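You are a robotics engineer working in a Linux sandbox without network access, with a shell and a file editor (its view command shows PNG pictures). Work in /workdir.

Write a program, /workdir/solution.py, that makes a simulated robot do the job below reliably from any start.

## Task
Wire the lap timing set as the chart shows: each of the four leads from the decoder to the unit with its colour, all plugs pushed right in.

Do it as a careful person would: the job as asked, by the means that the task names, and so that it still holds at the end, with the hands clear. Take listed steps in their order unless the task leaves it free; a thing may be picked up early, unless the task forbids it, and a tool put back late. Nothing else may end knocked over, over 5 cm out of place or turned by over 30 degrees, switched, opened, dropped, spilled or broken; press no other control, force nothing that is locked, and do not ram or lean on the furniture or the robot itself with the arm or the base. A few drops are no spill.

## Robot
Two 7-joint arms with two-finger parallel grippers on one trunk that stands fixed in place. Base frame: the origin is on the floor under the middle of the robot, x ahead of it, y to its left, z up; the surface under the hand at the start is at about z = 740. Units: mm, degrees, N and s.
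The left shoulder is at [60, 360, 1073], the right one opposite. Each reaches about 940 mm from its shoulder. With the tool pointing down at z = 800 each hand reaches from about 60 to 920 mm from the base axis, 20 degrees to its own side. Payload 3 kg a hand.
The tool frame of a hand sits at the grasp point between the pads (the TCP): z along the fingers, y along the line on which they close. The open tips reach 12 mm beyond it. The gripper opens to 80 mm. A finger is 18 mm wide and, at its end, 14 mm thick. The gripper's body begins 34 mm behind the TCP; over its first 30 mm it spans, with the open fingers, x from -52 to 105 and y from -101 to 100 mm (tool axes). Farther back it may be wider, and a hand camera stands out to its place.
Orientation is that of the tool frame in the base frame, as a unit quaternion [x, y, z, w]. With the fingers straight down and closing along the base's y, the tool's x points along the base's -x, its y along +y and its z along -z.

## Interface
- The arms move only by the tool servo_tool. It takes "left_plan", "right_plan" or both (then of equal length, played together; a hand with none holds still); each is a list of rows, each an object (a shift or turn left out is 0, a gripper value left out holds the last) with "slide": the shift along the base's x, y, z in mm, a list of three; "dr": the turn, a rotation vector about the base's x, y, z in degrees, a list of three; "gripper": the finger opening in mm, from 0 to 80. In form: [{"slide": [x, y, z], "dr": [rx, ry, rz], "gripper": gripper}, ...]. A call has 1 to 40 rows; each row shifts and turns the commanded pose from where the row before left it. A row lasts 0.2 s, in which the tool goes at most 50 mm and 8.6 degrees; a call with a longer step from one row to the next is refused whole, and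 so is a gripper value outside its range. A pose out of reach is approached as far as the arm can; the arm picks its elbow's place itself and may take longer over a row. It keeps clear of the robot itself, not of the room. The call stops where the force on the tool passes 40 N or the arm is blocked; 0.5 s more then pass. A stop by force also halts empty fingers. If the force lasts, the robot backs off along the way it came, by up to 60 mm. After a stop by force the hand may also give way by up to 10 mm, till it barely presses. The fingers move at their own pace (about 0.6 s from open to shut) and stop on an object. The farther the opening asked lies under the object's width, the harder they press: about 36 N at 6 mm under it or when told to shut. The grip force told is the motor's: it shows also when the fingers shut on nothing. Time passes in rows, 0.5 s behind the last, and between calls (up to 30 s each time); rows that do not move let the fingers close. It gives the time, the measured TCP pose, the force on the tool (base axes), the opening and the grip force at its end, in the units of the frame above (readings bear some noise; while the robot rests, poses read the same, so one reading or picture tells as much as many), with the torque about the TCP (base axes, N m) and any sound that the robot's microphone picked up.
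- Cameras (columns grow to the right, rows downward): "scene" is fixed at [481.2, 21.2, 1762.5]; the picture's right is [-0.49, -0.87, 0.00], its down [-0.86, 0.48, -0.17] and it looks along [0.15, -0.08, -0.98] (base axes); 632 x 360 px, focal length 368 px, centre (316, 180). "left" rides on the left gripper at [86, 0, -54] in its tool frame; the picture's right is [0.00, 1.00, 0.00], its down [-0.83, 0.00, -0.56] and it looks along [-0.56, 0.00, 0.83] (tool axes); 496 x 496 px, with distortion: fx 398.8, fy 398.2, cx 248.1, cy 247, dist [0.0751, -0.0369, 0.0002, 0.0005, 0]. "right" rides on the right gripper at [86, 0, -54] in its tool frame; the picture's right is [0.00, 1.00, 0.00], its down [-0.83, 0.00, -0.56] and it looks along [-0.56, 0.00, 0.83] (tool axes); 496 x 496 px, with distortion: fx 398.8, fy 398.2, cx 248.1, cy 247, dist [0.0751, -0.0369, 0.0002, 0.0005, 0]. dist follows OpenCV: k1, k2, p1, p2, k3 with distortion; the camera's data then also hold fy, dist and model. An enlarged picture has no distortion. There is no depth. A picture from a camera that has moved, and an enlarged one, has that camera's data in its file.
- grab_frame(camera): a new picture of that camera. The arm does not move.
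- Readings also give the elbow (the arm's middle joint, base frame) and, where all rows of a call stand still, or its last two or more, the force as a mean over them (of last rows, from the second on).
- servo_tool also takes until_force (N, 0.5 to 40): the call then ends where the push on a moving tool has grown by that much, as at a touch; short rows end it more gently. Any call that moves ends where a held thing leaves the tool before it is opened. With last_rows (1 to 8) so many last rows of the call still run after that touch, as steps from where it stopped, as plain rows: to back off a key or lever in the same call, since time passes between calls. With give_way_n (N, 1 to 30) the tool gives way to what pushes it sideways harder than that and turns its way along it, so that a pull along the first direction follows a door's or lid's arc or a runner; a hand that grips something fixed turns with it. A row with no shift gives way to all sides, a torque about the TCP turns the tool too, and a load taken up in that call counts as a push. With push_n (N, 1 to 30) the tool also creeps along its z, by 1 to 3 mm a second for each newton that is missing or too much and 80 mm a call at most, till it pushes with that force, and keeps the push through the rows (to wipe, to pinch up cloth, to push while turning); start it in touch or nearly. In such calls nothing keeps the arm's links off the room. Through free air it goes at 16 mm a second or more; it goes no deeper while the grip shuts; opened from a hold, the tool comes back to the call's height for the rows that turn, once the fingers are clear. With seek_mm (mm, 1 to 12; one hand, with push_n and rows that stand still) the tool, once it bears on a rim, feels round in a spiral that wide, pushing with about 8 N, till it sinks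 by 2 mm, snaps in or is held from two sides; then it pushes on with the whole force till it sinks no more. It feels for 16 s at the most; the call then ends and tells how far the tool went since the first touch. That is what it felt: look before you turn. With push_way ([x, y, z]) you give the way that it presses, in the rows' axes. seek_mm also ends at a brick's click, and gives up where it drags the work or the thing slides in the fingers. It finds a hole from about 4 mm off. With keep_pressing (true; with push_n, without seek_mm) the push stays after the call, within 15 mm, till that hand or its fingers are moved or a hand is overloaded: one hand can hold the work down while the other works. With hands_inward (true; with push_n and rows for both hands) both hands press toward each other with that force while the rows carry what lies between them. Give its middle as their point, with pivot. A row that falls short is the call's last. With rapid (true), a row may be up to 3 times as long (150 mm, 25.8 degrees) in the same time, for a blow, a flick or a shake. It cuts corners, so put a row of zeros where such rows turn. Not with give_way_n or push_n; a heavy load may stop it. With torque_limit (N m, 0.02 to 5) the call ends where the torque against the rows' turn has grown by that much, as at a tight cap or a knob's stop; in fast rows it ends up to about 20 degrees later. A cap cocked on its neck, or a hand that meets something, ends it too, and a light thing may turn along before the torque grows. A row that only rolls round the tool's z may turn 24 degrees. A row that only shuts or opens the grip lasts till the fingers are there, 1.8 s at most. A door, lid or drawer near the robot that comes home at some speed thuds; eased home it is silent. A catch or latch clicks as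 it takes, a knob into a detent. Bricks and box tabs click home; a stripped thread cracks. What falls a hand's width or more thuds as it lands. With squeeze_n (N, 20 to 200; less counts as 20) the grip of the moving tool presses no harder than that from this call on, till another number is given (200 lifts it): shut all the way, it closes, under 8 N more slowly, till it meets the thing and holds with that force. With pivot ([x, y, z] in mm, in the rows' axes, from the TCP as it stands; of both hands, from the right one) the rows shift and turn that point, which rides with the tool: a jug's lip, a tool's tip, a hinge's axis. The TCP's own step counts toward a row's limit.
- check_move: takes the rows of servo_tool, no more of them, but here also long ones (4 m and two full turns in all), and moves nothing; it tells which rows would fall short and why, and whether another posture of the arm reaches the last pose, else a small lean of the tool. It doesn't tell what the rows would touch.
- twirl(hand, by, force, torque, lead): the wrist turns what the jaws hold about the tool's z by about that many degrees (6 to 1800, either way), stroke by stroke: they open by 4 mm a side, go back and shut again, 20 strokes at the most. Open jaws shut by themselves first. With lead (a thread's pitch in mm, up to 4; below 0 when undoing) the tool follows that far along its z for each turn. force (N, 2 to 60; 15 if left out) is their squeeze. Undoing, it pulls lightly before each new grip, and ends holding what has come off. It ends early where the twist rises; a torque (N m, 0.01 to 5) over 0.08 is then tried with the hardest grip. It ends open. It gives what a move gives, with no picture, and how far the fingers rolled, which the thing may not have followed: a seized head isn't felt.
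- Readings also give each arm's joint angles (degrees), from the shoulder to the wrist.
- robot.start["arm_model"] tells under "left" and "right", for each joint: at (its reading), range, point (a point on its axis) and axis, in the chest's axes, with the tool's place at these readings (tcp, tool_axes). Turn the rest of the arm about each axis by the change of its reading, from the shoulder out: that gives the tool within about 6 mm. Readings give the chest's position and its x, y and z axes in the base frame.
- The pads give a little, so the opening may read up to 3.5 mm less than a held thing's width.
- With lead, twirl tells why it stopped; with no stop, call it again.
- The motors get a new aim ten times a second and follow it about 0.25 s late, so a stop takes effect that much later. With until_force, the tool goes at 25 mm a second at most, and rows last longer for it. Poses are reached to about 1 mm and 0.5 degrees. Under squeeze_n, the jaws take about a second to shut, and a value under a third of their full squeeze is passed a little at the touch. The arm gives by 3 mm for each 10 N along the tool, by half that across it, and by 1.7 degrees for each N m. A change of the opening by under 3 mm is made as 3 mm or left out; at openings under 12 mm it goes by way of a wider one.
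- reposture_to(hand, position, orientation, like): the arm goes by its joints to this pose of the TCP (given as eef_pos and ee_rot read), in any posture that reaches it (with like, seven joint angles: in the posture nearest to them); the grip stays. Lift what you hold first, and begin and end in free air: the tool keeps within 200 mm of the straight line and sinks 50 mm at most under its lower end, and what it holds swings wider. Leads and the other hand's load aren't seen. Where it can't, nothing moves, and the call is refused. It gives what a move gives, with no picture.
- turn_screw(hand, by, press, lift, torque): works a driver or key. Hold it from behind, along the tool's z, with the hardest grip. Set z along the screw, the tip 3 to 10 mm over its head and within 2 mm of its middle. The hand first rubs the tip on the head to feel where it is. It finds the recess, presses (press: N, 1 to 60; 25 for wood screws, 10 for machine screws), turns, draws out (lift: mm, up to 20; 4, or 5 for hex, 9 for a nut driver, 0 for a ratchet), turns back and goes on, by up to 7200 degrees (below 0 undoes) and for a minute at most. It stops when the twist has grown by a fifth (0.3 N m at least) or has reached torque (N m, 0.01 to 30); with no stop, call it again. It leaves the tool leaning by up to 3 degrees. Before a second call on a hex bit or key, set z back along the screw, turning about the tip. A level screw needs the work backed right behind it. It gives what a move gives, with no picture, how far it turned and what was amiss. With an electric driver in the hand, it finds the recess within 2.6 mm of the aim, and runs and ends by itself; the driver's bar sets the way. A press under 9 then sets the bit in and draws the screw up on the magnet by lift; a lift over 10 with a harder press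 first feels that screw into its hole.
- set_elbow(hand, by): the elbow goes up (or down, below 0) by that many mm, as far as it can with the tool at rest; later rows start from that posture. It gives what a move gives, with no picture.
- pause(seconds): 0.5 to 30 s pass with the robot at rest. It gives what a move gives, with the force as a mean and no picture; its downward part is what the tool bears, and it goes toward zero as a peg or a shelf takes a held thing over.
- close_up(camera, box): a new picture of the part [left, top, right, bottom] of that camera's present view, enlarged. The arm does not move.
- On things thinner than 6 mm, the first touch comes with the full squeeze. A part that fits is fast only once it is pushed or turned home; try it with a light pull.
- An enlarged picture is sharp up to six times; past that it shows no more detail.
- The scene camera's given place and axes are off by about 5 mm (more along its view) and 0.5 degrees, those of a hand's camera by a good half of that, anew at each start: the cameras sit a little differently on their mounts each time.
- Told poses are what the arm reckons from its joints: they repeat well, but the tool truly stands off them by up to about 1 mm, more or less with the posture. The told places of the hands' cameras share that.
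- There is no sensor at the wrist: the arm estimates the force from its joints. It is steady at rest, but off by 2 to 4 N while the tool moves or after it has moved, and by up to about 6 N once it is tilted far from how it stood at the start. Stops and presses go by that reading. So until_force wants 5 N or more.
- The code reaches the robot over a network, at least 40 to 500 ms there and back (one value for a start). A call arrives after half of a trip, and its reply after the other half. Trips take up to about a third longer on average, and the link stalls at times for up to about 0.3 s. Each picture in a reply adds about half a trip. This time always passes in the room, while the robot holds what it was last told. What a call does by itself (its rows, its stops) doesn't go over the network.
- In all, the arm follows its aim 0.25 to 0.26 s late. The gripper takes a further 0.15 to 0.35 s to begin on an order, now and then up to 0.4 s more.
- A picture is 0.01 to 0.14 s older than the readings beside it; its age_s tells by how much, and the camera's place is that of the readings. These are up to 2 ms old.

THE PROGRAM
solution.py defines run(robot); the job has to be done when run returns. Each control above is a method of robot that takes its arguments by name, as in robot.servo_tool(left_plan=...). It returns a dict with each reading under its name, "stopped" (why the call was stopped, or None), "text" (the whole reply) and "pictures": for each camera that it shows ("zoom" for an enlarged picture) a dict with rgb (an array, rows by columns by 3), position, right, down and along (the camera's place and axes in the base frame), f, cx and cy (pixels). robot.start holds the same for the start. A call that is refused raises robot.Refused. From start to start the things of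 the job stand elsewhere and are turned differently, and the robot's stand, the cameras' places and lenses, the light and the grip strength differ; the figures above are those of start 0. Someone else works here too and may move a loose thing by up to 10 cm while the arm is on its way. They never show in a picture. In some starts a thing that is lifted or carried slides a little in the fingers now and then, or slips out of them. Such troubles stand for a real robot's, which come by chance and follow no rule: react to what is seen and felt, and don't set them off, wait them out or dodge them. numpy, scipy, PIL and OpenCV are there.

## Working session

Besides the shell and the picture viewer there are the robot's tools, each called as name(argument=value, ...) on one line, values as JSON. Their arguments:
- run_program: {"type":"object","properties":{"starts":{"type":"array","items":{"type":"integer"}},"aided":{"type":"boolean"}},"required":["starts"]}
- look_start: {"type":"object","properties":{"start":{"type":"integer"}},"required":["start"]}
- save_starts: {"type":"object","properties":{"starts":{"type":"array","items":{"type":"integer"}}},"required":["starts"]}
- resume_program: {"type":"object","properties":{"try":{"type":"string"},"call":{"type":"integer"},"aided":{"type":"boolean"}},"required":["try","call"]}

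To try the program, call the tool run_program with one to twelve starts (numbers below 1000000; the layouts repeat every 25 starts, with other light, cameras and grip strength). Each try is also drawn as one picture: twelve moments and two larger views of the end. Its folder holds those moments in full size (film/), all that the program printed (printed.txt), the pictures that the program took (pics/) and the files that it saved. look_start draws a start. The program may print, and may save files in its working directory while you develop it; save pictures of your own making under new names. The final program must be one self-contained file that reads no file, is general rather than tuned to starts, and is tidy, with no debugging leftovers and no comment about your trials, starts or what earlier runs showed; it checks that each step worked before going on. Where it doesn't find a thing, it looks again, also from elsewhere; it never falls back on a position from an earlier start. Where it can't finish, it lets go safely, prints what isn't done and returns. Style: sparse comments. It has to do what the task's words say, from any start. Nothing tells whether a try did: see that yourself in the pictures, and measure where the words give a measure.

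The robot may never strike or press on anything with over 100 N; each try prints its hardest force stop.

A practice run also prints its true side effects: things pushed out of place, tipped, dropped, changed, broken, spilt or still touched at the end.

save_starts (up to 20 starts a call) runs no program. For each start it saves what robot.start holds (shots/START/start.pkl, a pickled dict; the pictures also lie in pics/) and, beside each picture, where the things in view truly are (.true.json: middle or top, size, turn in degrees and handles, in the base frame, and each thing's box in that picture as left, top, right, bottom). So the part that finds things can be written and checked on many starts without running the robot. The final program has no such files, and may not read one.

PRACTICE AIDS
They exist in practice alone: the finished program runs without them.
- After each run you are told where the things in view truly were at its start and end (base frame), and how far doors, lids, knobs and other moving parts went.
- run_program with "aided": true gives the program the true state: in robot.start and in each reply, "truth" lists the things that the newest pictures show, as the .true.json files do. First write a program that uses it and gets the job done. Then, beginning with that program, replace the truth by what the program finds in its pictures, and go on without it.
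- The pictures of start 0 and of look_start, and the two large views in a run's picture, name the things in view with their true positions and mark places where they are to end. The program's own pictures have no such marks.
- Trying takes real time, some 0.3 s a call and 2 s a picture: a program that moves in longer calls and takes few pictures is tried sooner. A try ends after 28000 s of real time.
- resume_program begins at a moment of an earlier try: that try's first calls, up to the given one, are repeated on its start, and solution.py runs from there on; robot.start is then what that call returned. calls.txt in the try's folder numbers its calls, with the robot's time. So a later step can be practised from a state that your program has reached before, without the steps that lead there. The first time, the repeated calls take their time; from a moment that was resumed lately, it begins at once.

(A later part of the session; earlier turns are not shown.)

```bash
cd /workdir && wc -l solution.py && cmp solution.py final_v3.py && echo identical && python3 -m py_compile solution.py && echo compiles && grep -nE "open\(|pickle|truth|imwrite|\.save\(" solution.py || true
```

```text
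1325 solution.py
identical
compiles
```

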